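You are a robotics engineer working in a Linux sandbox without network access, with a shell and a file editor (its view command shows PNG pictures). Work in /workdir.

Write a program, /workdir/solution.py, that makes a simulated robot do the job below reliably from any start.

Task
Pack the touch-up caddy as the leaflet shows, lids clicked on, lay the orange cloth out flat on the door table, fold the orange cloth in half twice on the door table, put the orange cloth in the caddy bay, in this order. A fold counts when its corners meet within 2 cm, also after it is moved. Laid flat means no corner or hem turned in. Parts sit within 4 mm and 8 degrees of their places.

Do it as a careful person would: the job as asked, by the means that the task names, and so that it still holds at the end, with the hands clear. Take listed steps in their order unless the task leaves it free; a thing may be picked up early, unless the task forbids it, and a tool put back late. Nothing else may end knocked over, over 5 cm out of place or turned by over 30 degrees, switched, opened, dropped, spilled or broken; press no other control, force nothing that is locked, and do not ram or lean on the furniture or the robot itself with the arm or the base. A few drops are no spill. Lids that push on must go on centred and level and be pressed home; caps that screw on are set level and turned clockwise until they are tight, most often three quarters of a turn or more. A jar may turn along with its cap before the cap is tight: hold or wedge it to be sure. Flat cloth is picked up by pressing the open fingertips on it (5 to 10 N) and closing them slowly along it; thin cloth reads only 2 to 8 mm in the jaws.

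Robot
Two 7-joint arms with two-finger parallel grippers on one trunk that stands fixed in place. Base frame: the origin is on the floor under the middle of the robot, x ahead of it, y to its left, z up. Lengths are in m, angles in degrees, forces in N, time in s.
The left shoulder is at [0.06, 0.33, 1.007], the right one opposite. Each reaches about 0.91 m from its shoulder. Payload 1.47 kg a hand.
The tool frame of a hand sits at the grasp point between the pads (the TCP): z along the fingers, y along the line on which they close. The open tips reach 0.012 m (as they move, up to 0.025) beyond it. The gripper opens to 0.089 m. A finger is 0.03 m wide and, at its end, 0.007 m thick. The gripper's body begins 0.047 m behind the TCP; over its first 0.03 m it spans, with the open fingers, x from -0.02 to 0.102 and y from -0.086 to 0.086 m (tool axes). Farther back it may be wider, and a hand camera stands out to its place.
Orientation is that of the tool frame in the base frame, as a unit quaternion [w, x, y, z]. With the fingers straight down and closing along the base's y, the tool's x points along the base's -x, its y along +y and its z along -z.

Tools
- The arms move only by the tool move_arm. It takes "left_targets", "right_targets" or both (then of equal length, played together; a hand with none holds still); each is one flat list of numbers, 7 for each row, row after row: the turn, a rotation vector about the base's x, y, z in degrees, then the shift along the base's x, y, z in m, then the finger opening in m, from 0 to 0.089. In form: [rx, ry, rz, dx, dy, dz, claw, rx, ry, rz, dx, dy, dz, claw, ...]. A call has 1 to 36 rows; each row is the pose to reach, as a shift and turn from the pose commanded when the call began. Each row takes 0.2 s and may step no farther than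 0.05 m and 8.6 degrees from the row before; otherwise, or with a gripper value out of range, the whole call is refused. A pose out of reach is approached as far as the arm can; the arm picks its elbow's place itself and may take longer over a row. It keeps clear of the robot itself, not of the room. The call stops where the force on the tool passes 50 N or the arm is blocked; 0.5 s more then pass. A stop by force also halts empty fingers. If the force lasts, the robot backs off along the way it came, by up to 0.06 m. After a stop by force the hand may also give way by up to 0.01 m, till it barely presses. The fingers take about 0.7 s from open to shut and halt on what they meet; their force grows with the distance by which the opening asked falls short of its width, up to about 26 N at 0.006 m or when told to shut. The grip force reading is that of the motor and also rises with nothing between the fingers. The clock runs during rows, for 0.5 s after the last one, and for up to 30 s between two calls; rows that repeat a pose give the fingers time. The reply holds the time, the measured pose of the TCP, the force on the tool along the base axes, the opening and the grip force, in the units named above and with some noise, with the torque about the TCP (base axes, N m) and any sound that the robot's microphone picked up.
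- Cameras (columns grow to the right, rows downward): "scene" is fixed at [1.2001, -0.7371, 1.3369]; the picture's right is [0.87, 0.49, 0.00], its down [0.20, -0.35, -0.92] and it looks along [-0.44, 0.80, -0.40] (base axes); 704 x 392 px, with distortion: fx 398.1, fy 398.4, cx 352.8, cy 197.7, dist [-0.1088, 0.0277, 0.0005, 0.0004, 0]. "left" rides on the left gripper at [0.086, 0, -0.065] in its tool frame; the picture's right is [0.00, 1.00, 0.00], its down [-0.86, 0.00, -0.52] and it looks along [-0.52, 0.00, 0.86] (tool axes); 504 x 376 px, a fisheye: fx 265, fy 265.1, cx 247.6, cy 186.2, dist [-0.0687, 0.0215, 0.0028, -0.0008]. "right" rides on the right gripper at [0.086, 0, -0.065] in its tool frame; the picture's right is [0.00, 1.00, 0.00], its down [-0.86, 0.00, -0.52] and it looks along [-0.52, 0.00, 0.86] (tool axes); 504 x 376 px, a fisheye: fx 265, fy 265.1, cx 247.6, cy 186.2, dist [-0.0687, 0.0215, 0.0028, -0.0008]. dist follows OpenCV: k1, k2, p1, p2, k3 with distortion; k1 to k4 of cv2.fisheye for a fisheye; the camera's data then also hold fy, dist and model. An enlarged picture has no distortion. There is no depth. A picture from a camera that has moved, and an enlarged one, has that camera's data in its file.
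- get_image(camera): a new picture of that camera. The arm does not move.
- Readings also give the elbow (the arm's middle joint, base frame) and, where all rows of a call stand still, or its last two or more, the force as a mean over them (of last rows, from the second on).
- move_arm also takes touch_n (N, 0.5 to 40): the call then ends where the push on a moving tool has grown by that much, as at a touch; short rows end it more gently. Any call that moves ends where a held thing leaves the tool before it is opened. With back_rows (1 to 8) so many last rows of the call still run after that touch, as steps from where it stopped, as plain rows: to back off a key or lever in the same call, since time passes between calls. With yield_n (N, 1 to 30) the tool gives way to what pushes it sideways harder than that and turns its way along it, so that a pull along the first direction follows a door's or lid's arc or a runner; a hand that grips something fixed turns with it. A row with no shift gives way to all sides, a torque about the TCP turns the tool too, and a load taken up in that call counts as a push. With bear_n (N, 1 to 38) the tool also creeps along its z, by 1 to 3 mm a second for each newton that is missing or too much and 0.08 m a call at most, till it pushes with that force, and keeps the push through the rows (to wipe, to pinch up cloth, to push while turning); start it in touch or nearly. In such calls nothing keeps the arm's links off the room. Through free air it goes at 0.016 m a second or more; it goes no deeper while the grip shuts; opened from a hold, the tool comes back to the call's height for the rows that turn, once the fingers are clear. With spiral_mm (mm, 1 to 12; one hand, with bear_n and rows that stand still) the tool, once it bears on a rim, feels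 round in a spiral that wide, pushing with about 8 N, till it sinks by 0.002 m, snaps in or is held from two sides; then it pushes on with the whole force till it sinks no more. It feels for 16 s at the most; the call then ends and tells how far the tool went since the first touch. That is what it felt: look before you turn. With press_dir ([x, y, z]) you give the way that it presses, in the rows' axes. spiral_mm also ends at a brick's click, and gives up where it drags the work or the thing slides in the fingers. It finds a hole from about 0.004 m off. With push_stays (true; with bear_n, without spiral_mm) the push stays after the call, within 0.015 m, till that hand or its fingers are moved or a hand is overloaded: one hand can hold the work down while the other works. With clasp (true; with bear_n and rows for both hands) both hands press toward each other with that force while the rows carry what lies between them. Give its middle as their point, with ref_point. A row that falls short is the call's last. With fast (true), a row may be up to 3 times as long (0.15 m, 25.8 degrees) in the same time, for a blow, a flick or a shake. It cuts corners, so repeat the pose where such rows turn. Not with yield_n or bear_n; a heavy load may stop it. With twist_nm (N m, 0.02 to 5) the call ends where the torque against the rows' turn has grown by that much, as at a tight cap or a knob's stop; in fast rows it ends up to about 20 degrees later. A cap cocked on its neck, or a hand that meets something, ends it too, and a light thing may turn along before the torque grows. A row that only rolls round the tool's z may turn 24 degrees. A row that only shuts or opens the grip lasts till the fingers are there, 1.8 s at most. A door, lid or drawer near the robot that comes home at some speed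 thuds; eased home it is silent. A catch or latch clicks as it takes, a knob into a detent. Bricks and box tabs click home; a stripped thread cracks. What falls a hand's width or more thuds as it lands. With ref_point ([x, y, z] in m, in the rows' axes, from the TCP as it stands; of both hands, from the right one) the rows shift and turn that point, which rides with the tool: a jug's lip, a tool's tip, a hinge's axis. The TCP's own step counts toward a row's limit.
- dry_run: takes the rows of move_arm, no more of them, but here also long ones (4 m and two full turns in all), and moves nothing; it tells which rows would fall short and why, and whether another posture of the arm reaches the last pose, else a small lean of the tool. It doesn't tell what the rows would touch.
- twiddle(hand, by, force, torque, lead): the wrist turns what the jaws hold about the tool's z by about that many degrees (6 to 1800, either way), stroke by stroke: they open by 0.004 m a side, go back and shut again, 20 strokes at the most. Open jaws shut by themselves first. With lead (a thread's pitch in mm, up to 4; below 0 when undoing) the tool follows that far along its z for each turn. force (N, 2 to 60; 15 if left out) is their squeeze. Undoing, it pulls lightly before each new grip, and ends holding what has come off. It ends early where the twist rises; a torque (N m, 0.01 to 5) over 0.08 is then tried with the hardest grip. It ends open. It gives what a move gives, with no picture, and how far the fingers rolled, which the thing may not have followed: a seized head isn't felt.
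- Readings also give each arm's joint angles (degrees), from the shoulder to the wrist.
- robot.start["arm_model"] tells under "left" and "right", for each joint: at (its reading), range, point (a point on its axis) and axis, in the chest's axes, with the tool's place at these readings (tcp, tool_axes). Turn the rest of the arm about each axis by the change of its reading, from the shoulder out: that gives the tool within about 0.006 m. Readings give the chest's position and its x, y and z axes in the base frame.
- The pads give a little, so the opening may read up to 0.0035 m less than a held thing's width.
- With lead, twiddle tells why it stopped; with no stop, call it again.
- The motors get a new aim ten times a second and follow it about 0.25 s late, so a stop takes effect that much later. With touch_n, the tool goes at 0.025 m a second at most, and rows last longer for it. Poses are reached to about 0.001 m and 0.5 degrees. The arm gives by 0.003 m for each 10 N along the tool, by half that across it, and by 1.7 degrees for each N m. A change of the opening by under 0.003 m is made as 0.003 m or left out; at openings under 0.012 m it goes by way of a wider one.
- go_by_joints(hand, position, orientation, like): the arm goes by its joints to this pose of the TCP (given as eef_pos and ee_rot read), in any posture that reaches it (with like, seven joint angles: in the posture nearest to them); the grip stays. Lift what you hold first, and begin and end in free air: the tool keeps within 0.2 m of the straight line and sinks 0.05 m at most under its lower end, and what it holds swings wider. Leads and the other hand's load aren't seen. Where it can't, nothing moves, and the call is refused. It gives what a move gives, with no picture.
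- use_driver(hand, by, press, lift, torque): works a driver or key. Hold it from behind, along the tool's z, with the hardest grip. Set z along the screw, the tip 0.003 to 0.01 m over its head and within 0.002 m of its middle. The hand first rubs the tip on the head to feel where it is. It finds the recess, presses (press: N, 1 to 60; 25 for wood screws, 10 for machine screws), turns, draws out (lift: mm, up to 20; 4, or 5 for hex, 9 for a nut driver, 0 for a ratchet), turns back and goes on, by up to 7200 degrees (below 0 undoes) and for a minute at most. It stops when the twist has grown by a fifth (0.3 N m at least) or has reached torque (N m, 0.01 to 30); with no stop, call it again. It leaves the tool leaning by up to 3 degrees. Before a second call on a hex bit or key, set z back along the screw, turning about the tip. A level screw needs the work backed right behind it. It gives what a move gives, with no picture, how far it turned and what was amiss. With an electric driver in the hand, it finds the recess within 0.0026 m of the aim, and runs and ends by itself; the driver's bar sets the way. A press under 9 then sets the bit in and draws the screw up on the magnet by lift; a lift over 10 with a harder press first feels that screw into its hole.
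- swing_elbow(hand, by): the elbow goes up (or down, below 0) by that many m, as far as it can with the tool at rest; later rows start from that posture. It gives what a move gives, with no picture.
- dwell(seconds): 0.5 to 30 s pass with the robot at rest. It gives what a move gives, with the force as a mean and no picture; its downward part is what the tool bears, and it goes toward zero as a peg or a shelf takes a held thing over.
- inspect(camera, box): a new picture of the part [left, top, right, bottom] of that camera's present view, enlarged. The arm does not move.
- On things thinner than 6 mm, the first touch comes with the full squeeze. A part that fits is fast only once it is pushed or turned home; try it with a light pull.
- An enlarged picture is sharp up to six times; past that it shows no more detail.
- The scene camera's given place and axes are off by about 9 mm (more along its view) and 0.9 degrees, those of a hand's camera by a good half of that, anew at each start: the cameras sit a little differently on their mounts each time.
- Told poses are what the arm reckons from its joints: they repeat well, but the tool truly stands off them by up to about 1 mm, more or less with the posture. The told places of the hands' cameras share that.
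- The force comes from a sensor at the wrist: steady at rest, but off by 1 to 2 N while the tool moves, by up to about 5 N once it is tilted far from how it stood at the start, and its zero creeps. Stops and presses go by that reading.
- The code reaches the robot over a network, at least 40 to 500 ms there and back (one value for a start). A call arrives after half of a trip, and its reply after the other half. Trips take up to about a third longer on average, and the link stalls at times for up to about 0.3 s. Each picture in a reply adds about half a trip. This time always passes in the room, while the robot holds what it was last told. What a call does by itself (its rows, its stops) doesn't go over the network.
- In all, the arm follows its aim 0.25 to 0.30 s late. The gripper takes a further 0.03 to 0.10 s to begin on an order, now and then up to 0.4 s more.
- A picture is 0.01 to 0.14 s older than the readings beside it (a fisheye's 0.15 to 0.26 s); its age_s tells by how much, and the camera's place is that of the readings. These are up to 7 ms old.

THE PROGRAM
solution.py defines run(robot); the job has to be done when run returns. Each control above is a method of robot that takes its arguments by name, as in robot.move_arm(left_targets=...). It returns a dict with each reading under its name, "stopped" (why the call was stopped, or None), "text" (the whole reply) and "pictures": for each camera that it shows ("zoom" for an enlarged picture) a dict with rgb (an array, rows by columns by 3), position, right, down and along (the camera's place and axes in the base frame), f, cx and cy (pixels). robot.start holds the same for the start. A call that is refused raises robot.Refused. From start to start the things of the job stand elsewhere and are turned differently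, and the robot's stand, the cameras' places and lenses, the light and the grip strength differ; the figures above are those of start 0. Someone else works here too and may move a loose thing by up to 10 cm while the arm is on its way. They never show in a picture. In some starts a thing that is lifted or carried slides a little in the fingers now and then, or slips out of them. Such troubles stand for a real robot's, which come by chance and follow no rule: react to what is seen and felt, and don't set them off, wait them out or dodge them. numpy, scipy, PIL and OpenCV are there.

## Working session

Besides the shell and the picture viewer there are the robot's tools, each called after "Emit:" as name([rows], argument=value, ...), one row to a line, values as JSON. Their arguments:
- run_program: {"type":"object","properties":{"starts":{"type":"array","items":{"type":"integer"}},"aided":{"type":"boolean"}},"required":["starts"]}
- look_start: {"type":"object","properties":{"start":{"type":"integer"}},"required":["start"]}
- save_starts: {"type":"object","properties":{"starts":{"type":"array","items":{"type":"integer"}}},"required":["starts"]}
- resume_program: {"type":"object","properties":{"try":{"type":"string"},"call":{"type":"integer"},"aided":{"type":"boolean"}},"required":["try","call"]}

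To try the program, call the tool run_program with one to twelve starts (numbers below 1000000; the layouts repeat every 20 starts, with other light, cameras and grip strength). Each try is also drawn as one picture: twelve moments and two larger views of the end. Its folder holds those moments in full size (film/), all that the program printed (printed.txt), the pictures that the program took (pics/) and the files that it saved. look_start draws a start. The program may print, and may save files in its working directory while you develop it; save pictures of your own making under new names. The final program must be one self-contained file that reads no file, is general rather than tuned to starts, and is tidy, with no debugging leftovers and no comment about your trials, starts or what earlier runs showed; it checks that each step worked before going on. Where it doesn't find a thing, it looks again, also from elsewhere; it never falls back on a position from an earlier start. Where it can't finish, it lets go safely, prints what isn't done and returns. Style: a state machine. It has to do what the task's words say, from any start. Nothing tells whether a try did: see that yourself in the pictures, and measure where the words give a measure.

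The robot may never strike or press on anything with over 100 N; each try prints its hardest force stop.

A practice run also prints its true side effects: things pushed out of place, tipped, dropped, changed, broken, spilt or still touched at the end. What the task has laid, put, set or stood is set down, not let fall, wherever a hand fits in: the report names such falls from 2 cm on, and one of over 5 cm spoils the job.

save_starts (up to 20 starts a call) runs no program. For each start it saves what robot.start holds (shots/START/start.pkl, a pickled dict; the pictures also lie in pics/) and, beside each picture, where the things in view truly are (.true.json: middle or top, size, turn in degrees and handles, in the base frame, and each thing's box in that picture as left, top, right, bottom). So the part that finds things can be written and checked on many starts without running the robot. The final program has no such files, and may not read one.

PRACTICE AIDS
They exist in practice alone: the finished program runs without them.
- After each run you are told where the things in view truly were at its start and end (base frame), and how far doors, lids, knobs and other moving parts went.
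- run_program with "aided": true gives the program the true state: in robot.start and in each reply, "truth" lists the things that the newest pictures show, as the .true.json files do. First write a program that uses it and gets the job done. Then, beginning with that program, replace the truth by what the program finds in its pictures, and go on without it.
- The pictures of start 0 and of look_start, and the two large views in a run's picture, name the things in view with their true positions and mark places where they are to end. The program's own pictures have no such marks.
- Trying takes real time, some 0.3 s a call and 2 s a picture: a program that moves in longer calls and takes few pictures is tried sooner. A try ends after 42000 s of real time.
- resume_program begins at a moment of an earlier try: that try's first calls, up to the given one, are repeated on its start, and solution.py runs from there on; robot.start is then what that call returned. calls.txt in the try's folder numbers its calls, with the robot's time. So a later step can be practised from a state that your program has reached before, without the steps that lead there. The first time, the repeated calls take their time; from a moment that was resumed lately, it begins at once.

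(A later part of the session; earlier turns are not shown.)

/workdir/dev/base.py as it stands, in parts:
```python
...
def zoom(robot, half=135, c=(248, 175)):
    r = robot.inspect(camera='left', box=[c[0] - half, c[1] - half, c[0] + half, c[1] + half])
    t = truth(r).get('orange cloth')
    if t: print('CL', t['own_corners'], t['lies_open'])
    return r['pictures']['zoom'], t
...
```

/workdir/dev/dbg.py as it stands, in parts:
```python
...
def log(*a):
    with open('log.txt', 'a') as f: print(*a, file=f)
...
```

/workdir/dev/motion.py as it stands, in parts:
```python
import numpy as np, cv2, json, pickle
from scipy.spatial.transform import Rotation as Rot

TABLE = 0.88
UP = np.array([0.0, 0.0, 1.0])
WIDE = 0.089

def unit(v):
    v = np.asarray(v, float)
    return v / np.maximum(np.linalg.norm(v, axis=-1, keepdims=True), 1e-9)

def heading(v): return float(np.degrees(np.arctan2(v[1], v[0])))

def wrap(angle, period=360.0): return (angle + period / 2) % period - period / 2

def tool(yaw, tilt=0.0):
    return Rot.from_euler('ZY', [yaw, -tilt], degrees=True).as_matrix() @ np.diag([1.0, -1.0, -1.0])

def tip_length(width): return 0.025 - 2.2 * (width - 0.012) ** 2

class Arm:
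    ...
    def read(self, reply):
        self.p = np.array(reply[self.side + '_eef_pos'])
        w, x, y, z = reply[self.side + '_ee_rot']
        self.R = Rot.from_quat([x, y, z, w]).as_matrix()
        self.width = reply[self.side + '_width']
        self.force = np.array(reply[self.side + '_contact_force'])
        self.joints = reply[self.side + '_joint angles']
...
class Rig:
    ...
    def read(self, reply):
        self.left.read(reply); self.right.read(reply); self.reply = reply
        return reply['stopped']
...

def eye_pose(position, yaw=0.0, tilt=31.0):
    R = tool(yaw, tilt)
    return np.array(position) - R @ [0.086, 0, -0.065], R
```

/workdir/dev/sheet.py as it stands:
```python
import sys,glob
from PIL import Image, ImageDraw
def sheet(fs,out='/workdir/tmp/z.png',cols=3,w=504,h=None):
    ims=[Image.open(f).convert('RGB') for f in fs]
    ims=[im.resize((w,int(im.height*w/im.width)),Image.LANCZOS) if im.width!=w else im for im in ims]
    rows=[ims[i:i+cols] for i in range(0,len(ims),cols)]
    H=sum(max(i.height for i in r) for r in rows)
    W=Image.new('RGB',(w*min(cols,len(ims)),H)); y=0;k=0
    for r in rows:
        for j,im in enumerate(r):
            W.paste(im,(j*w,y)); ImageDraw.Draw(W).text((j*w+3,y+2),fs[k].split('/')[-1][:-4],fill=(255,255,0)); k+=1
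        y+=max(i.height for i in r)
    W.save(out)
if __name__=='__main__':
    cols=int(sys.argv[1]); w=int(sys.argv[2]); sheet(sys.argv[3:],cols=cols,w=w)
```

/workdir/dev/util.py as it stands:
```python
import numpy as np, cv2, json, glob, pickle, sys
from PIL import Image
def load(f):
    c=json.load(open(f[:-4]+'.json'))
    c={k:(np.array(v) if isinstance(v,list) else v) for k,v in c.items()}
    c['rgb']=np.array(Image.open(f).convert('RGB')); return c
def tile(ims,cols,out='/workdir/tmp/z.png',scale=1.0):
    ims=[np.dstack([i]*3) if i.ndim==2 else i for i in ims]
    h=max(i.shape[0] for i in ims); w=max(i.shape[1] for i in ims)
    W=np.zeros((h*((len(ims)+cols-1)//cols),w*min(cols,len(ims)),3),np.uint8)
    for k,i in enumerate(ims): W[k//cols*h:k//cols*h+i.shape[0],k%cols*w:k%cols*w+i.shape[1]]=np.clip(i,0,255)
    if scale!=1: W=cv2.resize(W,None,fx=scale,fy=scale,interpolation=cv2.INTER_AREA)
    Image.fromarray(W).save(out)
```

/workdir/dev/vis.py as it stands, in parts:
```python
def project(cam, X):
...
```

View /workdir/tmp/z.png

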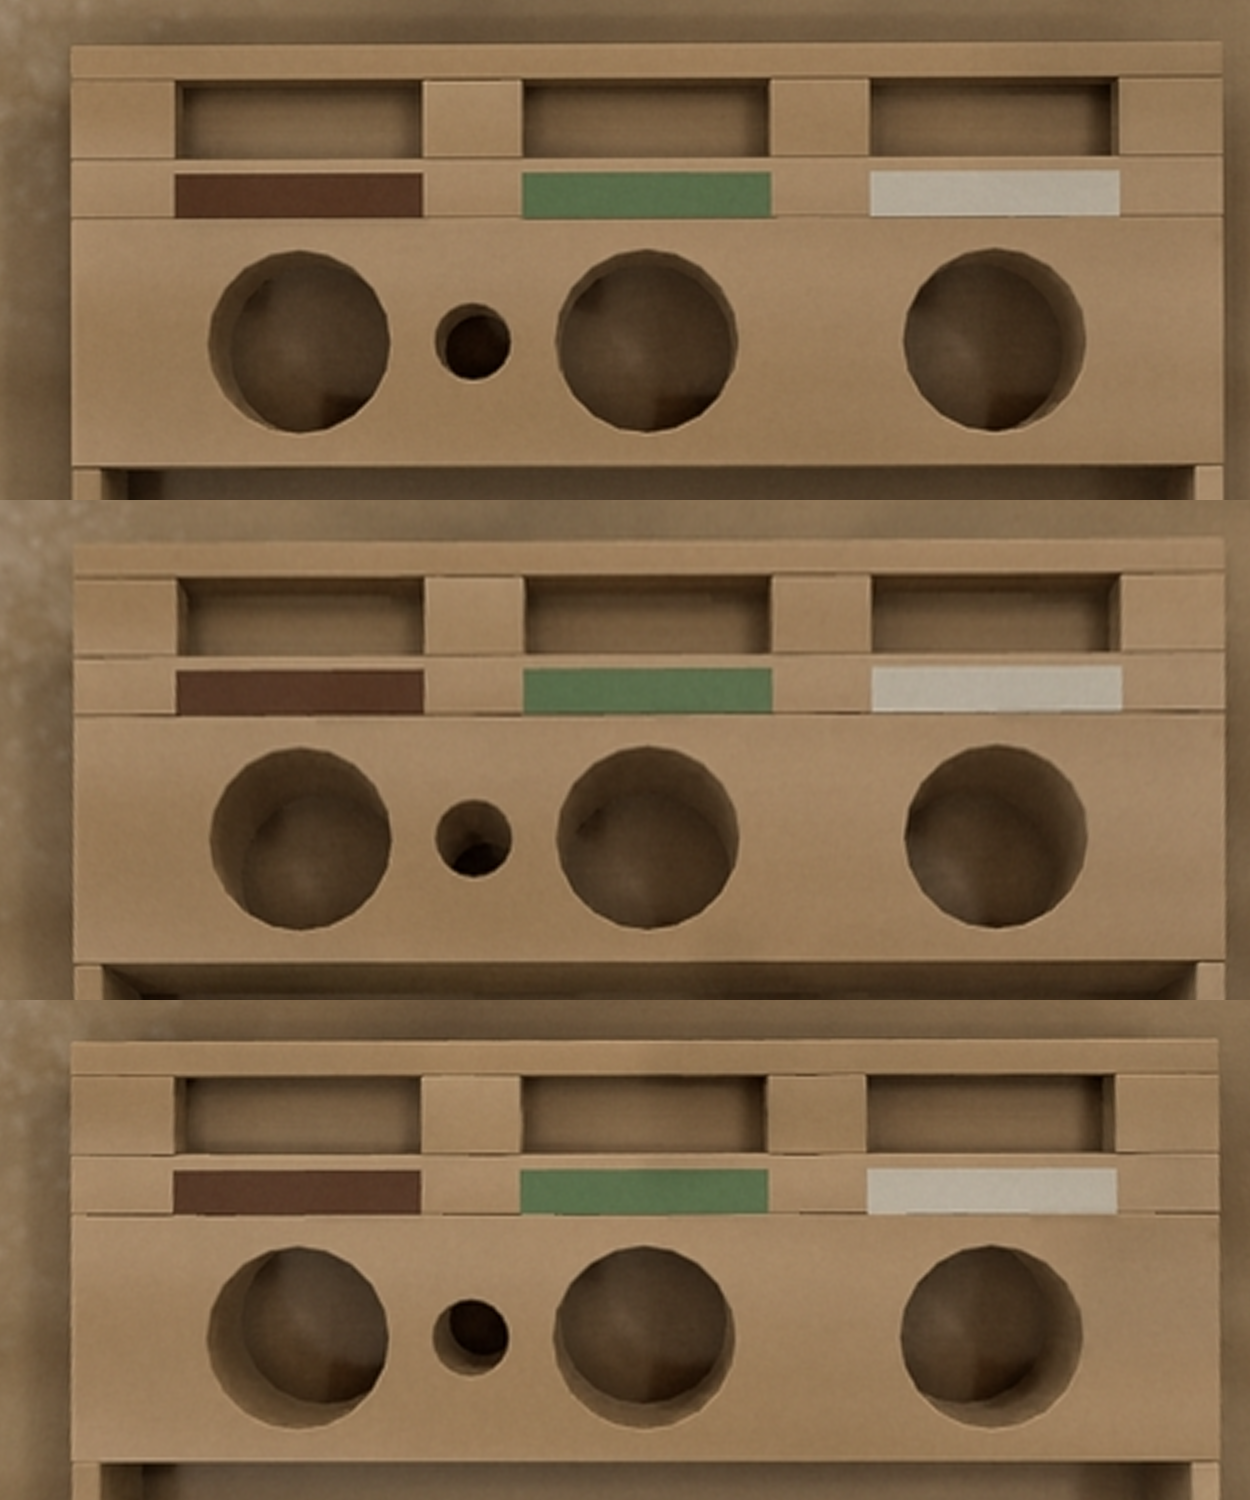

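```bash
cd /workdir; cat > tmp/t2.py <<'E'
exec(open('dev/util.py').read()); exec(open('dev/motion.py').read()); exec(open('dev/vis.py').read())
from scipy.optimize import least_squares
from scipy.ndimage import map_coordinates, gaussian_filter1d
def corrected(cam,e):
    A=np.stack([cam['right'],cam['down'],cam['along']],1); A=Rot.from_matrix(A).as_matrix(); B=A@Rot.from_rotvec(e[3:6]).as_matrix()
    return dict(cam,position=cam['position']+A@e[:3],right=B[:,0],down=B[:,1],along=B[:,2],f=cam['f']*(1+e[6]))
def back(cam,uv,z):
    d=cam['along']+np.outer((uv[:,0]-cam['cx'])/cam['f'],cam['right'])+np.outer((uv[:,1]-cam['cy'])/cam['f'],cam['down'])
    return cam['position']+d*((z-cam['position'][2])/d[:,2])[:,None]
def model(m):
    sp,r,rm,my,sx,sw,sl,tx,tw,tl,mx=m; P=[];N=[];K=[]
    def circle(c,r,n,k):
        a=np.arange(n)*2*np.pi/n+0.1; u=np.stack([np.cos(a),np.sin(a)],1); P.append(c+r*u);N.append(u);K.extend([k]*n)
    def rect(c,h,k):
        for ax,n in((0,8),(1,3)):
            for s in(-1,1):
                for t in np.linspace(-.7,.7,n):
                    p=np.array(c,float);p[ax]+=s*h[ax];p[1-ax]+=t*h[1-ax];u=np.zeros(2);u[ax]=s;P.append([p]);N.append([u]);K.append(k)
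    for i in(-1,0,1): circle([0,i*sp],r,32,0); rect([sx,i*sp],[sw/2,sl/2],1); rect([tx,i*sp],[tw/2,tl/2],2)
    circle([mx,my],rm,16,3)
    return np.vstack(P),np.vstack(N),np.array(K)
def rot(a): return np.array([[np.cos(a),-np.sin(a)],[np.sin(a),np.cos(a)]])
def find(cam,P,N,z,reach,K):
    t=np.arange(-reach,reach+1e-9,0.0001); X=P[:,None]+t[None,:,None]*N[:,None]
    uv=project(cam,np.dstack([X,np.full(X.shape[:2],z)]))
    v=np.stack([map_coordinates(cam['rgb'][...,c].astype(float),[uv[...,1],uv[...,0]],order=1) for c in range(3)],-1)
    g=gaussian_filter1d(v,3,axis=1,order=1)
    s=np.where((K==2)[:,None],np.linalg.norm(g,axis=2),g.sum(2)/1.7)
    i=s.argmax(1); n=np.arange(len(P)); ok=(i>0)&(i<len(t)-1)&(s[n,i]>0.8)&(v.max(2).min(1)>0)&((v[...,0]-v[...,2]).max(1)>20)
    return uv[n,i],ok
M=np.array([.0693,.018,.0076,.0347,.0445,.0154,.0494,.029,.009,.0494,0])
S={}
for st,yb in((3,.68),(8,None),(11,None),(17,None)):
    cams=[load(f) for f in sorted(glob.glob(f'runs/010_start{st}/pics/*zoom.png'))[:5]]
    S[st]=cams
def unpack(x,k): return x[11+11*k:11+11*k+7],x[18+11*k:22+11*k]
x=np.r_[M,np.concatenate([np.r_[np.zeros(7),.654,round(S[s][0]['position'][1],2),0,.904] for s in S])]
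for reach in(0.006,0.003,0.0015,0.001,0.001):
    P,N,K=model(x[:11]);obs=[]
    for k,s in enumerate(S):
        e,c=unpack(x,k)
        for j,cam in enumerate(S[s]):
            uv,ok=find(corrected(cam,e),P@rot(c[2]).T+c[:2],N@rot(c[2]).T,c[3],reach,K);obs.append((k,cam,uv,ok))
    def res(x,split=False):
        P,N,K=model(x[:11]);r=[]
        for k,cam,uv,ok in obs:
            e,c=unpack(x,k);q=(back(corrected(cam,e),uv[ok],c[3])[:,:2]-c[:2])@rot(c[2]);r.append(((q-P[ok])*N[ok]).sum(1)/0.0002)
        if split: return r
        for k in range(len(S)):
            e,c=unpack(x,k);r+= [e[:3]/.005,e[3:6]/.01,e[6:]/.01]
        return np.concatenate(r)
    x=least_squares(res,x,loss='cauchy',x_scale=1e-3,max_nfev=30).x
    print(reach,[round(float(np.median(abs(r)))*.2,2) for r in res(x,1)])
np.set_printoptions(precision=2,suppress=True,linewidth=150)
print(x[:11]*1000)
for k in range(4): e,c=unpack(x,k);print(e[:3]*1000,np.degrees(e[3:6]),e[6]*100,'|',c[:2]*1000,np.degrees(c[2]),c[3]*1000)
P,N,K=model(x[:11])
for (k,cam,uv,ok),r in zip(obs,res(x,1)):
    A=np.c_[N[ok],N[ok,1]*P[ok,0]-N[ok,0]*P[ok,1],(N[ok]*P[ok]).sum(1)];g=abs(r)<2.5
    print(k,ok.sum(),np.linalg.lstsq(A[g],r[g]*.2,rcond=None)[0])
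E
time python tmp/t2.py
```

```text
0.006 [0.12, 0.12, 0.21, 0.21, 0.13, 0.19, 0.33, 0.3, 0.16, 0.2, 2.15, 0.97, 0.45, 0.15, 0.21, 0.13, 0.16, 0.18, 0.24, 0.13]
0.003 [0.07, 0.1, 0.23, 0.1, 0.1, 0.09, 0.11, 0.09, 0.13, 0.1, 0.08, 0.09, 0.23, 0.11, 0.09, 0.06, 0.09, 0.13, 0.15, 0.1]
0.0015 [0.08, 0.09, 0.2, 0.1, 0.1, 0.1, 0.1, 0.1, 0.1, 0.1, 0.09, 0.1, 0.21, 0.09, 0.1, 0.09, 0.1, 0.11, 0.11, 0.1]
0.001 [0.08, 0.1, 0.2, 0.1, 0.1, 0.1, 0.1, 0.1, 0.1, 0.1, 0.09, 0.1, 0.2, 0.1, 0.1, 0.1, 0.1, 0.1, 0.1, 0.1]
0.001 [0.09, 0.1, 0.2, 0.1, 0.1, 0.1, 0.1, 0.1, 0.1, 0.1, 0.09, 0.1, 0.2, 0.1, 0.1, 0.1, 0.1, 0.1, 0.1, 0.1]
[69.56 18.14  7.57 34.81 44.67 15.98 49.6  29.28  9.1  49.79  0.01]
[-1.14  2.13 -1.42] [ 0.34 -0.43  0.74] 0.4455648883649056 | [653.71 678.99] -0.6141829211424125 904.2906632989741
[-0.37  6.19  2.08] [ 0.53 -0.61  0.45] 0.6248819522082047 | [653.65 679.3 ] -0.2547225752648368 904.8276155227953
[-1.04 -1.36  0.32] [ 1.01  0.01 -0.3 ] 0.5320016843467162 | [654.1  577.67] -0.01390807425258602 905.1146319024094
[ 2.02 -0.84 -9.79] [-0.17 -0.35 -0.8 ] 0.6047687658230936 | [655.36 679.82] 0.3164276002732028 904.1198659866993
0 244 [-0.03  0.01  0.02  0.1 ]
0 223 [-0.01  0.09 -0.72 -1.51]
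0 244 [ 0.01 -0.34  0.08  0.01]
0 201 [ 0.01  0.11  1.53 -0.04]
0 244 [ 0.01  0.04 -0.75 -0.15]
1 244 [-0.02 -0.02  0.27  0.28]
1 221 [-0.02  0.01 -0.18 -0.13]
1 244 [ 0.03  0.01 -0.05  0.17]
1 190 [-0.01  0.06  0.87 -0.71]
1 244 [ 0.01 -0.04 -0.37  0.35]
2 244 [-0.03  0.05 -0.23  0.34]
2 225 [ 0.01  0.11 -0.47 -1.07]
2 244 [-0.01 -0.3  -0.25 -0.25]
2 208 [ 0.1   0.02  0.42 -2.09]
2 244 [-0.03 -0.01  0.17  0.78]
3 244 [-0.01  0.06 -0.22  0.42]
3 225 [ 0.04 -0.02 -0.31  0.99]
3 244 [-0.03 -0.06  1.14 -0.96]
3 201 [ 0.05 -0.27  0.5  -0.07]
3 244 [-0.08  0.12 -0.61  0.29]
real	0m22.619s
user	0m26.551s
sys	0m0.334s
```

```bash
cd /workdir; ls runs; ls runs/00[1-4]*/pics | head -80
```

```text
003_start4
004_start3
005_start3
006_start3
007_start0
007_start10
007_start17
007_start4
008_start0
008_start10
008_start13
008_start14
008_start17
008_start19
008_start3
008_start4
009_start3
010_start11
010_start17
010_start3
010_start8
runs/003_start4/pics:
000_left.json
000_left.png
000_right.json
000_right.png
000_scene.json
000_scene.png

runs/004_start3/pics:
000_left.json
000_left.png
000_right.json
000_right.png
000_scene.json
000_scene.png
001_zoom.json
001_zoom.png
002_zoom.json
002_zoom.png
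003_zoom.json
003_zoom.png
004_zoom.json
004_zoom.png
005_zoom.json
005_zoom.png
006_zoom.json
006_zoom.png
007_zoom.json
007_zoom.png
008_zoom.json
008_zoom.png
009_zoom.json
009_zoom.png
```

```bash
cd /workdir; python dev/sheet.py 3 504 runs/004_start3/pics/00[1-9]_zoom.png
```

```text
(no output)
```

View /workdir/tmp/z.png

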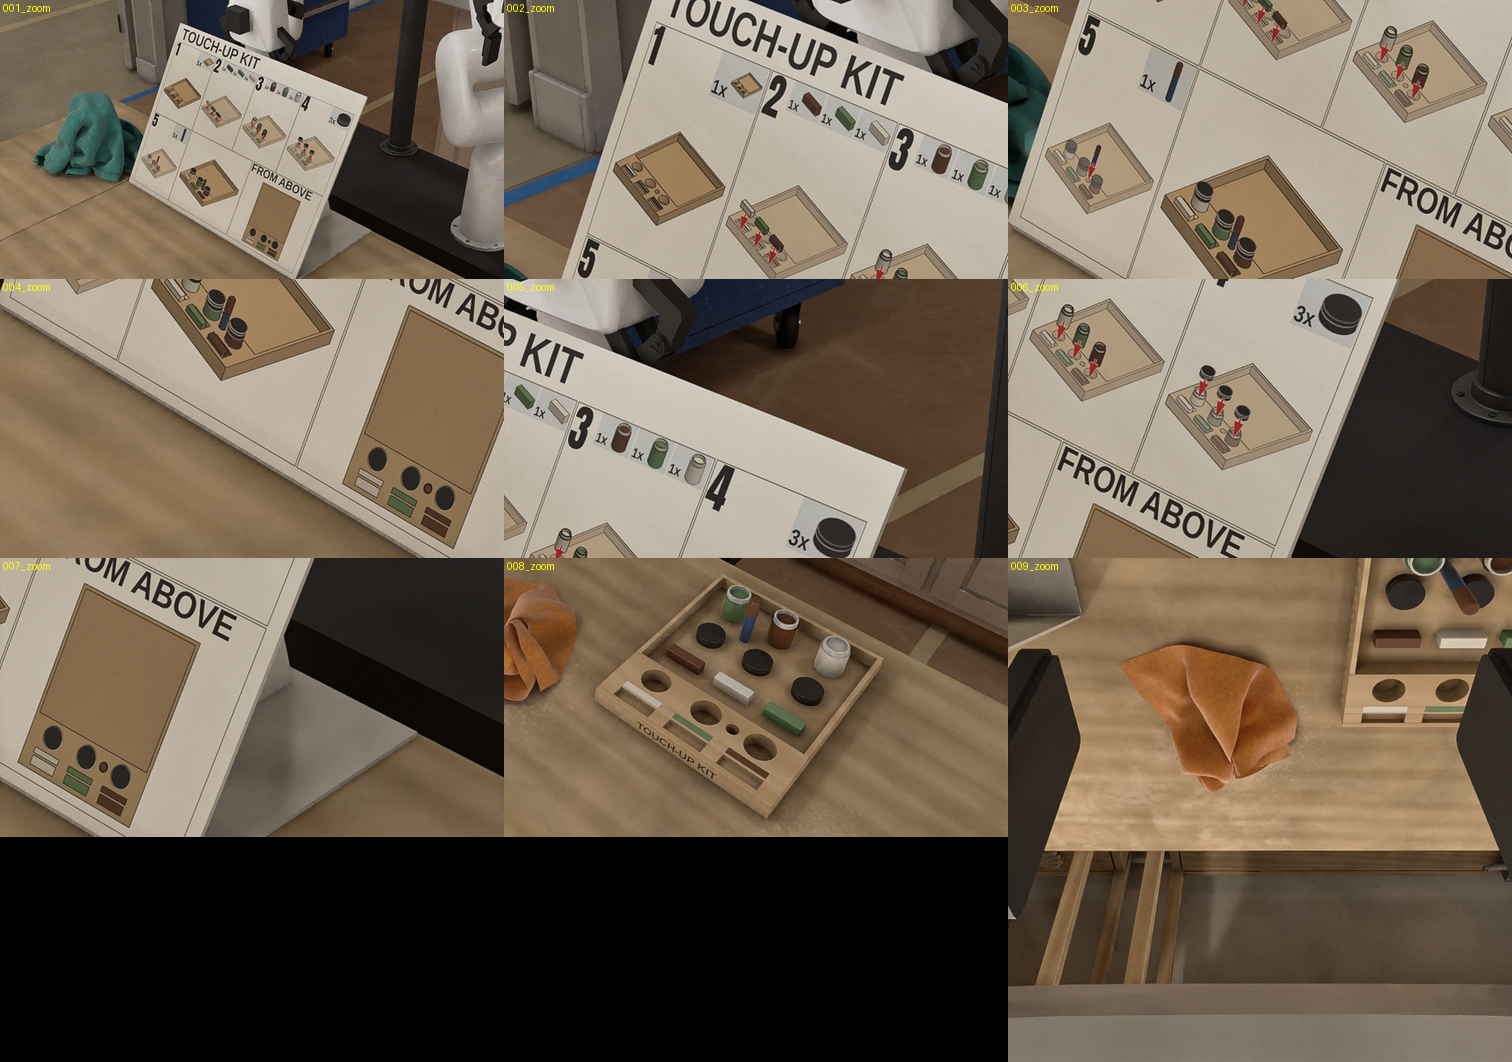

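```bash
cd /workdir; sed -e 's/e\[6:\]\/.01\]/e[6:]\/.00001]/' -e 's/M=np.array(\[.0693/M=np.array([.07/' tmp/t2.py > tmp/t3.py; python tmp/t3.py | tail -25 | head -8;  sed -e 's/e\[6:\]\/.01\]/e[6:]\/.00001,[(x[0]-.07)*1e6]]/' -e 's/M=np.array(\[.0693/M=np.array([.07/' tmp/t2.py > tmp/t3.py; python tmp/t3.py | tail -25 | head -8
```

```text
[69.74 18.19  7.59 34.91 44.78 16.02 49.73 29.36  9.13 49.91  0.01]
[-1.18  1.74 -1.03] [ 0.28 -0.44  0.73] 1.4605260411810459e-05 | [653.84 679.05] -0.5978920788171109 904.3072931005864
[-0.44  5.75  2.94] [ 0.46 -0.6   0.43] 1.7168504808237006e-05 | [653.78 679.37] -0.2359010534822618 904.8327573598444
[-1.11 -1.82  0.94] [ 0.93  0.01 -0.32] 1.6734375304732363e-05 | [654.24 577.74] 0.006553856953309769 905.1094835565326
[ 2.07 -1.28 -8.94] [-0.24 -0.37 -0.77] 1.6841915091771788e-05 | [655.5  679.84] 0.2941663599301666 904.1349160406864
0 244 [-0.04 -0.    0.1   0.6 ]
0 223 [-0.01  0.09 -0.47 -1.55]
0 244 [ 0.01 -0.35  0.07  0.32]
[70.   18.26  7.61 35.04 44.93 16.07 49.91 29.46  9.16 50.09  0.02]
[-1.19  1.43 -1.99] [ 0.25 -0.45  0.72] -9.871917012028445e-06 | [654.06 679.14] -0.5910266914271333 904.3384181372996
[-0.48  5.48  2.04] [ 0.43 -0.61  0.42] -3.537183659875332e-07 | [653.98 679.47] -0.22282770512009167 904.871387561645
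[-1.12 -2.11  0.09] [ 0.91 -0.   -0.33] -4.166671427548192e-06 | [654.43 577.82] 0.01050039106739297 905.1393969534479
[ 1.97 -1.6  -9.85] [-0.27 -0.37 -0.81] -1.9024802929789684e-06 | [655.69 679.96] 0.3325296973690547 904.1569620929658
0 244 [-0.01  0.    0.14 -0.49]
0 223 [-0.03  0.1  -0.43 -1.07]
0 244 [-0.   -0.36  0.1   0.62]
```

```bash
cd /workdir
cat > dev/vis.py <<'E'


# ---------------------------------------------------------------- pictures

class View:
    """An enlarged (undistorted) picture of a hand camera, corrected for how the camera sits on its mount."""

    def __init__(self, picture, mount):
        axes = Rot.from_matrix(np.stack([picture['right'], picture['down'], picture['along']], 1)).as_matrix()
        self.picture = picture
        self.position = picture['position'] + axes @ mount[:3]
        self.axes = axes @ Rot.from_rotvec(mount[3:]).as_matrix()
        self.middle = np.array([picture['cx'], picture['cy']])

    def pixels(self, points):
        d = (points - self.position) @ self.axes
        return self.middle + self.picture['f'] * d[..., :2] / np.maximum(d[..., 2:], 1e-3)

    def points(self, pixels, z):
        rays = at((pixels - self.middle) / self.picture['f'], 1.0) @ self.axes.T
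        return (self.position + rays * ((z - self.position[2]) / rays[..., 2])[..., None])[..., :2]

    def colours(self, points):
        """Colours at a two-dimensional array of points; black outside the picture."""
        return cv2.remap(self.picture['rgb'].astype(np.float32), self.pixels(points).astype(np.float32), None, cv2.INTER_LINEAR)


class Map:
    """A view redrawn on a level plane: rows run along -x, columns along -y."""

    def __init__(self, view, centre, half, z=TABLE, cell=0.001):
        self.cell, self.origin = cell, np.asarray(centre[:2]) + half
        rows, columns = np.indices(np.round(2 * np.broadcast_to(half, 2) / cell).astype(int))
        self.grid = self.xy(np.dstack([columns, rows]))
        self.rgb = view.colours(at(self.grid, z))
        self.seen = cv2.erode((self.rgb.max(2) > 0).astype(np.uint8), np.ones((7, 7), np.uint8)) > 0

    def xy(self, cells):
        return self.origin - np.asarray(cells, float)[..., ::-1] * self.cell

    def cells(self, xy):
        return ((self.origin - np.asarray(xy)[..., :2]) / self.cell)[..., ::-1]


def tints(rgb):
    """Log ratios red/green and green/blue, and log brightness."""
    red, green, blue = np.moveaxis(np.log(rgb + 4), -1, 0)
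    return np.stack([red - green, green - blue, green], -1)


class Eye:
    """The left hand's camera."""

    def __init__(self, rig):
        self.rig, self.arm, self.mount = rig, rig.left, np.zeros(6)

    def pose(self, position, yaw=0.0, tilt=31.0):
        R = tool(yaw, tilt)
        return np.asarray(position) - R @ CAMERA_PLACE, R

    def look(self, centre, half, z=TABLE):
        """Enlarges the part of the picture that shows this patch."""
        patch = at(np.asarray(centre[:2]) + np.array([(a, b) for a in (-1, 0, 1) for b in (-1, 0, 1)]) * half, z)
        d = ((patch - self.arm.p) @ self.arm.R - CAMERA_PLACE) @ CAMERA_AXES
        lens = self.rig.robot.start['pictures']['left']
        size = np.array(lens['rgb'].shape[1::-1])
        angle = np.arccos(unit(d)[:, 2:])
        pixels = [lens['cx'], lens['cy']] + lens['f'] * unit(d[:, :2]) * angle * (1 + lens['dist'][0] * angle ** 2)
        low, high = np.clip(pixels.min(0) - 6, 0, size - 40), np.clip(pixels.max(0) + 6, 40, size)
        reply = self.rig.robot.inspect(camera='left', box=[int(v) for v in (*low, *high)])
        self.truth = reply.get('truth')
        return View(reply['pictures']['zoom'], self.mount)


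# ---------------------------------------------------------------- the caddy

RACK_TOP, BAY_FLOOR = 0.904, 0.885
PITCH = 0.07
SLOT_X, STRIP_X, MARKER_Y = 0.045, 0.0295, 0.035
BAY_MIDDLE, BAY_HALF = np.array([-0.1245, 0.0]), np.array([0.0995, 0.11])


def circle(centre, radius, count):
    normals = along(np.arange(count) * 360 / count + 5)
    return np.hstack([centre + radius * normals, normals])


def rectangle(centre, half):
    rows = []
    for axis in (0, 1):
        normal, side = np.eye(2)[axis], np.eye(2)[1 - axis] * half
        for sign in (-1, 1):
            rows += [[*(centre + sign * normal * half + s * side), *(sign * normal)] for s in np.linspace(-0.7, 0.7, 2 + int(half[1 - axis] / 0.004))]
    return np.array(rows)


HOLE_RIMS = np.vstack([circle([0, y], 0.01825, 32) for y in (-PITCH, 0, PITCH)] + [circle([0, MARKER_Y], 0.0076, 16)]
                      + [rectangle([SLOT_X, y], [0.008, 0.025]) for y in (-PITCH, 0, PITCH)])
STRIP_RIMS = np.vstack([rectangle([STRIP_X, y], [0.0045, 0.025]) for y in (-PITCH, 0, PITCH)])
RACK_RIMS = np.vstack([HOLE_RIMS, STRIP_RIMS])


def placed(pose, xy):
    """Points of a thing's own frame in the base frame; pose is (x, y, yaw)."""
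    return pose[:2] + turned(xy, pose[2])


def spot_rack(view, centre, half):
    """Rough pose of the rack, by its pattern of dark holes, or None."""
    plan = Map(view, centre, half, RACK_TOP, 0.002)
    light = cv2.GaussianBlur(tints(plan.rgb)[..., 2], (0, 0), 1)
    offsets = -0.002 * np.moveaxis(np.indices((141, 141)) - 70, 0, -1)
    best = 0.6, None
    for yaw in range(-45, 46, 3):
        x, y = np.moveaxis(turned(offsets, -yaw), -1, 0)
        dark = (np.hypot(x, wrap(y, PITCH)) < 0.018) | (np.hypot(x, y - MARKER_Y) < 0.008)
        area = (abs(x) < 0.023) & (abs(y) < 0.104)
        pattern = np.where(area, dark[area].mean() - dark, 0).astype(np.float32)
        weights = area.astype(np.float32) / area.sum()
        spread = cv2.filter2D(light ** 2, -1, weights) - cv2.filter2D(light, -1, weights) ** 2
        match = cv2.filter2D(light, -1, pattern / area.sum()) / np.sqrt(np.maximum(spread, 0.01)) / pattern[area].std()
        if match.max() > best[0]:
            best = match.max(), np.array([*plan.grid.reshape(-1, 2)[match.argmax()], yaw])
    return best[1]


def rack_edges(view, pose, z, reach):
    """Pixels of the rack's rims near where the pose puts them, and which of them were found."""
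    steps = np.arange(-reach, reach, 0.0001)
    points = at(placed(pose, RACK_RIMS[:, None, :2] + steps[:, None] * RACK_RIMS[:, None, 2:]), z)
    colours = view.colours(points)
    slope = gaussian_filter1d(colours, 3, axis=1, order=1)
    strength = np.linalg.norm(slope, axis=2)
    strength[:len(HOLE_RIMS)] = slope[:len(HOLE_RIMS)].sum(2) / np.sqrt(3)
    best = strength.argmax(1)
    on_wood = (colours[..., 0] - colours[..., 2]).max(1) > 15
    found = (best > 0) & (best < len(steps) - 1) & (strength.max(1) > 0.6) & (colours.max(2).min(1) > 0) & on_wood
    return view.pixels(points[np.arange(len(best)), best]), found


def fit_rack(pictures, pose, mount, free_mount, reaches):
    """Fits the rack's pose, and on request the camera's mount, to the rims in the pictures. Also gives the share of rims that agree."""
    scale = np.r_[np.full(3, 0.004), np.full(3, 0.008)]
    guess = np.r_[pose, mount / scale] if free_mount else pose
    for reach in reaches:
        def views(g):
            return [View(p, g[3:] * scale if free_mount else mount) for p in pictures]

        def misses(g):
            own = [turned(v.points(pixels[found], RACK_TOP) - g[:2], -g[2]) - RACK_RIMS[found, :2] for v, (pixels, found) in zip(views(g), edges)]
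            return np.concatenate([(d * RACK_RIMS[found, 2:]).sum(1) / 0.0003 for d, (_, found) in zip(own, edges)] + [g[3:]])

        edges = [rack_edges(v, guess[:3], RACK_TOP, reach) for v in views(guess)]
        guess = least_squares(misses, guess, loss='cauchy', f_scale=max(1, reach / 0.002), x_scale='jac', max_nfev=40).x
    agreeing = (abs(misses(guess)) < 2).sum() / len(RACK_RIMS) / len(pictures)
    return guess[:3], guess[3:] * scale if free_mount else mount, agreeing
E
python - <<'E'
import re
s=open('/workdir/dev/motion.py').read()
s=s.replace('''import numpy as np, cv2, json, pickle
from scipy.spatial.transform import Rotation as Rot
''','''import cv2
import numpy as np
from scipy.ndimage import gaussian_filter1d
from scipy.optimize import least_squares
from scipy.spatial.transform import Rotation as Rot
''')
s=s.replace('''WIDE = 0.089
''','''WIDE = 0.089
CAMERA_PLACE = np.array([0.086, 0.0, -0.065])
CAMERA_AXES = np.array([[0.0, 1.0, 0.0], [-0.857, 0.0, -0.515], [-0.515, 0.0, 0.857]]).T

def at(xy, z):
    xy = np.asarray(xy, float)[..., :2]
    return np.concatenate([xy, np.broadcast_to(z, xy.shape[:-1])[..., None]], -1)

def along(angle):
    return np.stack([np.cos(np.radians(angle)), np.sin(np.radians(angle))], -1)

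def turned(xy, angle):
    return np.asarray(xy, float) @ np.array([along(angle), along(angle + 90)])
''')
s=s[:s.index('def eye_pose')]
open('/workdir/dev/motion.py','w').write(s)
E
cat > tmp/t4.py <<'E'
exec(open('dev/util.py').read()); exec(open('dev/motion.py').read()); exec(open('dev/vis.py').read())
import time
np.set_printoptions(precision=4,suppress=True,linewidth=150)
for st in(3,8,11,17):
    P=[load(f) for f in sorted(glob.glob(f'runs/010_start{st}/pics/*zoom.png'))[:5]]
    t=time.time();pose=spot_rack(View(P[0],np.zeros(6)),(0.62,0.6),(0.22,0.35));print(pose,time.time()-t)
    pose,m,a=fit_rack(P[:1],pose,np.zeros(6),False,(0.005,0.002));print(pose,a)
    print(fit_rack(P,pose,np.zeros(6),True,(0.007,0.004,0.002,0.001)),time.time()-t)
E
python tmp/t4.py
```

```text
[0.654 0.676 0.   ] 0.633784294128418
[0.6537 0.6757 0.2142] 0.956
(array([ 0.654 ,  0.6793, -0.4837]), array([-0.0015,  0.0014, -0.0017,  0.0041, -0.0072,  0.0108]), np.float64(0.9536)) 0.9903976917266846
[0.656 0.676 0.   ] 0.5782890319824219
[0.6574 0.6757 0.3391] 0.904
(array([ 0.6539,  0.6795, -0.127 ]), array([-0.0006,  0.0054,  0.0029,  0.0068, -0.0103,  0.0056]), np.float64(0.9423999999999999)) 1.0009329319000244
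[0.646 0.576 0.   ] 0.7109777927398682
[ 0.647   0.5766 -0.3405] 1.0
(array([0.6543, 0.578 , 0.2295]), array([-0.0017, -0.0023,  0.0012,  0.0149,  0.0012, -0.0095]), np.float64(0.9496)) 1.1801800727844238
[0.654 0.678 0.   ] 0.6444926261901855
[ 0.6539  0.6787 -0.474 ] 0.528
(array([0.6557, 0.6799, 0.2993]), array([ 0.0021, -0.0016, -0.0097, -0.0048, -0.0065, -0.0136]), np.float64(0.9528000000000001)) 1.0595874786376953
```

```bash
cd /workdir; cat > tmp/t5.py <<'E'
import json,glob
for s in range(20):
    seen={}
    for f in sorted(glob.glob(f'shots/{s}/pics/*.true.json')):
        for t in json.load(open(f))['things']: seen.setdefault(t['name'],t)
    yc=seen['door table']['top'][1]; yb=yc+.18
    g=lambda n,k='centre':seen.get(n,{}).get(k)
    o=[]
    for n in seen:
        if 'stick' in n or 'jar' in n and 'lid' not in n or 'marker' in n:
            t=seen[n]
            if t['yaw']!=90 or t['centre'][0] not in(.47,.59,.5): o.append((n[:10],t['centre'][0],round(t['centre'][1]-yb,3),t['yaw']))
    c=seen.get('orange cloth'); 
    print(s,yc,o,'leaf',g('leaflet')[0],round(g('leaflet')[1]-yc,3),g('leaflet','yaw'),'cloth',c and (c['centre'][0],round(c['centre'][1]-yc,2),c['own_corners'][3][0],round(c['own_corners'][3][1]-yc,3)))
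E
python tmp/t5.py
```

```text
0 0.5 [] leaf 0.491 -0.429 90.0 cloth (0.712, -0.1, 0.613, -0.205)
1 0.5 [('sage wax s', 0.62, 0.039, -92.0)] leaf 0.534 -0.419 87.0 cloth (0.627, -0.14, 0.555, -0.211)
2 0.45 [('sage wax s', 0.603, 0.09, 160.0)] leaf 0.51 -0.423 86.0 cloth (0.69, -0.15, 0.619, -0.233)
3 0.5 [] leaf 0.47 -0.43 90.0 cloth (0.733, -0.07, 0.638, -0.191)
4 0.5 [('sage wax s', 0.613, 0.126, -2.0)] leaf 0.508 -0.416 92.0 cloth (0.735, -0.12, 0.63, -0.228)
5 0.5 [('sage wax s', 0.648, 0.127, 5.0)] leaf 0.492 -0.417 92.0 cloth (0.67, -0.15, 0.567, -0.251)
6 0.5 [('sage wax s', 0.596, 0.058, 16.0)] leaf 0.498 -0.42 93.0 cloth (0.634, -0.16, 0.568, -0.293)
7 0.5 [] leaf 0.487 -0.415 88.0 cloth (0.669, -0.1, 0.582, -0.21)
8 0.5 [('sage wax s', 0.602, 0.069, -152.0)] leaf 0.488 -0.427 90.0 cloth (0.641, -0.16, 0.576, -0.266)
9 0.4 [] leaf 0.537 -0.415 92.0 cloth (0.695, -0.12, 0.618, -0.232)
10 0.5 [('sage wax s', 0.614, 0.071, 78.0)] leaf 0.485 -0.428 89.0 cloth (0.749, -0.1, 0.658, -0.212)
11 0.4 [('sage wax s', 0.62, 0.138, 151.0)] leaf 0.538 -0.417 82.0 cloth (0.691, -0.09, 0.613, -0.214)
12 0.45 [('sage wax s', 0.633, 0.129, 171.0)] leaf 0.543 -0.427 89.0 cloth (0.669, -0.16, 0.612, -0.256)
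13 0.5 [] leaf 0.485 -0.426 91.0 cloth (0.705, -0.14, 0.633, -0.243)
14 0.5 [('sage wax s', 0.632, 0.143, 90.0)] leaf 0.547 -0.423 93.0 cloth (0.73, -0.08, 0.665, -0.209)
15 0.5 [] leaf 0.478 -0.414 88.0 cloth (0.618, -0.17, 0.563, -0.297)
16 0.5 [('sage wax s', 0.616, 0.134, 158.0)] leaf 0.51 -0.419 83.0 cloth (0.604, -0.14, 0.571, -0.152)
17 0.5 [('sage wax s', 0.638, 0.139, 172.0)] leaf 0.47 -0.43 90.0 cloth (0.726, -0.13, 0.667, -0.248)
18 0.5 [] leaf 0.502 -0.423 88.0 cloth (0.625, -0.14, 0.544, -0.257)
19 0.5 [] leaf 0.517 -0.417 86.0 cloth (0.726, -0.14, 0.64, -0.26)
```

```bash
cd /workdir; cat > tmp/t6.py <<'E'
exec(open('dev/util.py').read()); exec(open('dev/motion.py').read()); exec(open('dev/vis.py').read())
P=load('runs/010_start3/pics/014_zoom.png'); v=View(P,np.array([-0.0015,  0.0014, -0.0017,  0.0041, -0.0072,  0.0108]))
A=np.stack([P['right'],P['down'],P['along']],1); R=A@CAMERA_AXES.T; p=P['position']-R@CAMERA_PLACE
zz,xx=np.mgrid[-0.06:0.03:0.0002,-0.04:0.04:0.0002]
im=v.colours(p+np.dstack([xx,np.full_like(xx,-0.0444),zz])@R.T)*1.8
for x in np.arange(-.04,.04,.01): im[:,int((x+.04)/.0002),2]+=60
for z in np.arange(-.06,.03,.01): im[int((z+.06)/.0002),:,2]+=60
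s=load('runs/010_start3/pics/000_scene.png')['rgb']; s2=load('runs/010_start8/pics/044_scene.png')['rgb'] if glob.glob('runs/010_start8/pics/044_scene.png') else s
tile([im,s,s2],2)
E
python tmp/t6.py
```

```text
(no output)
```

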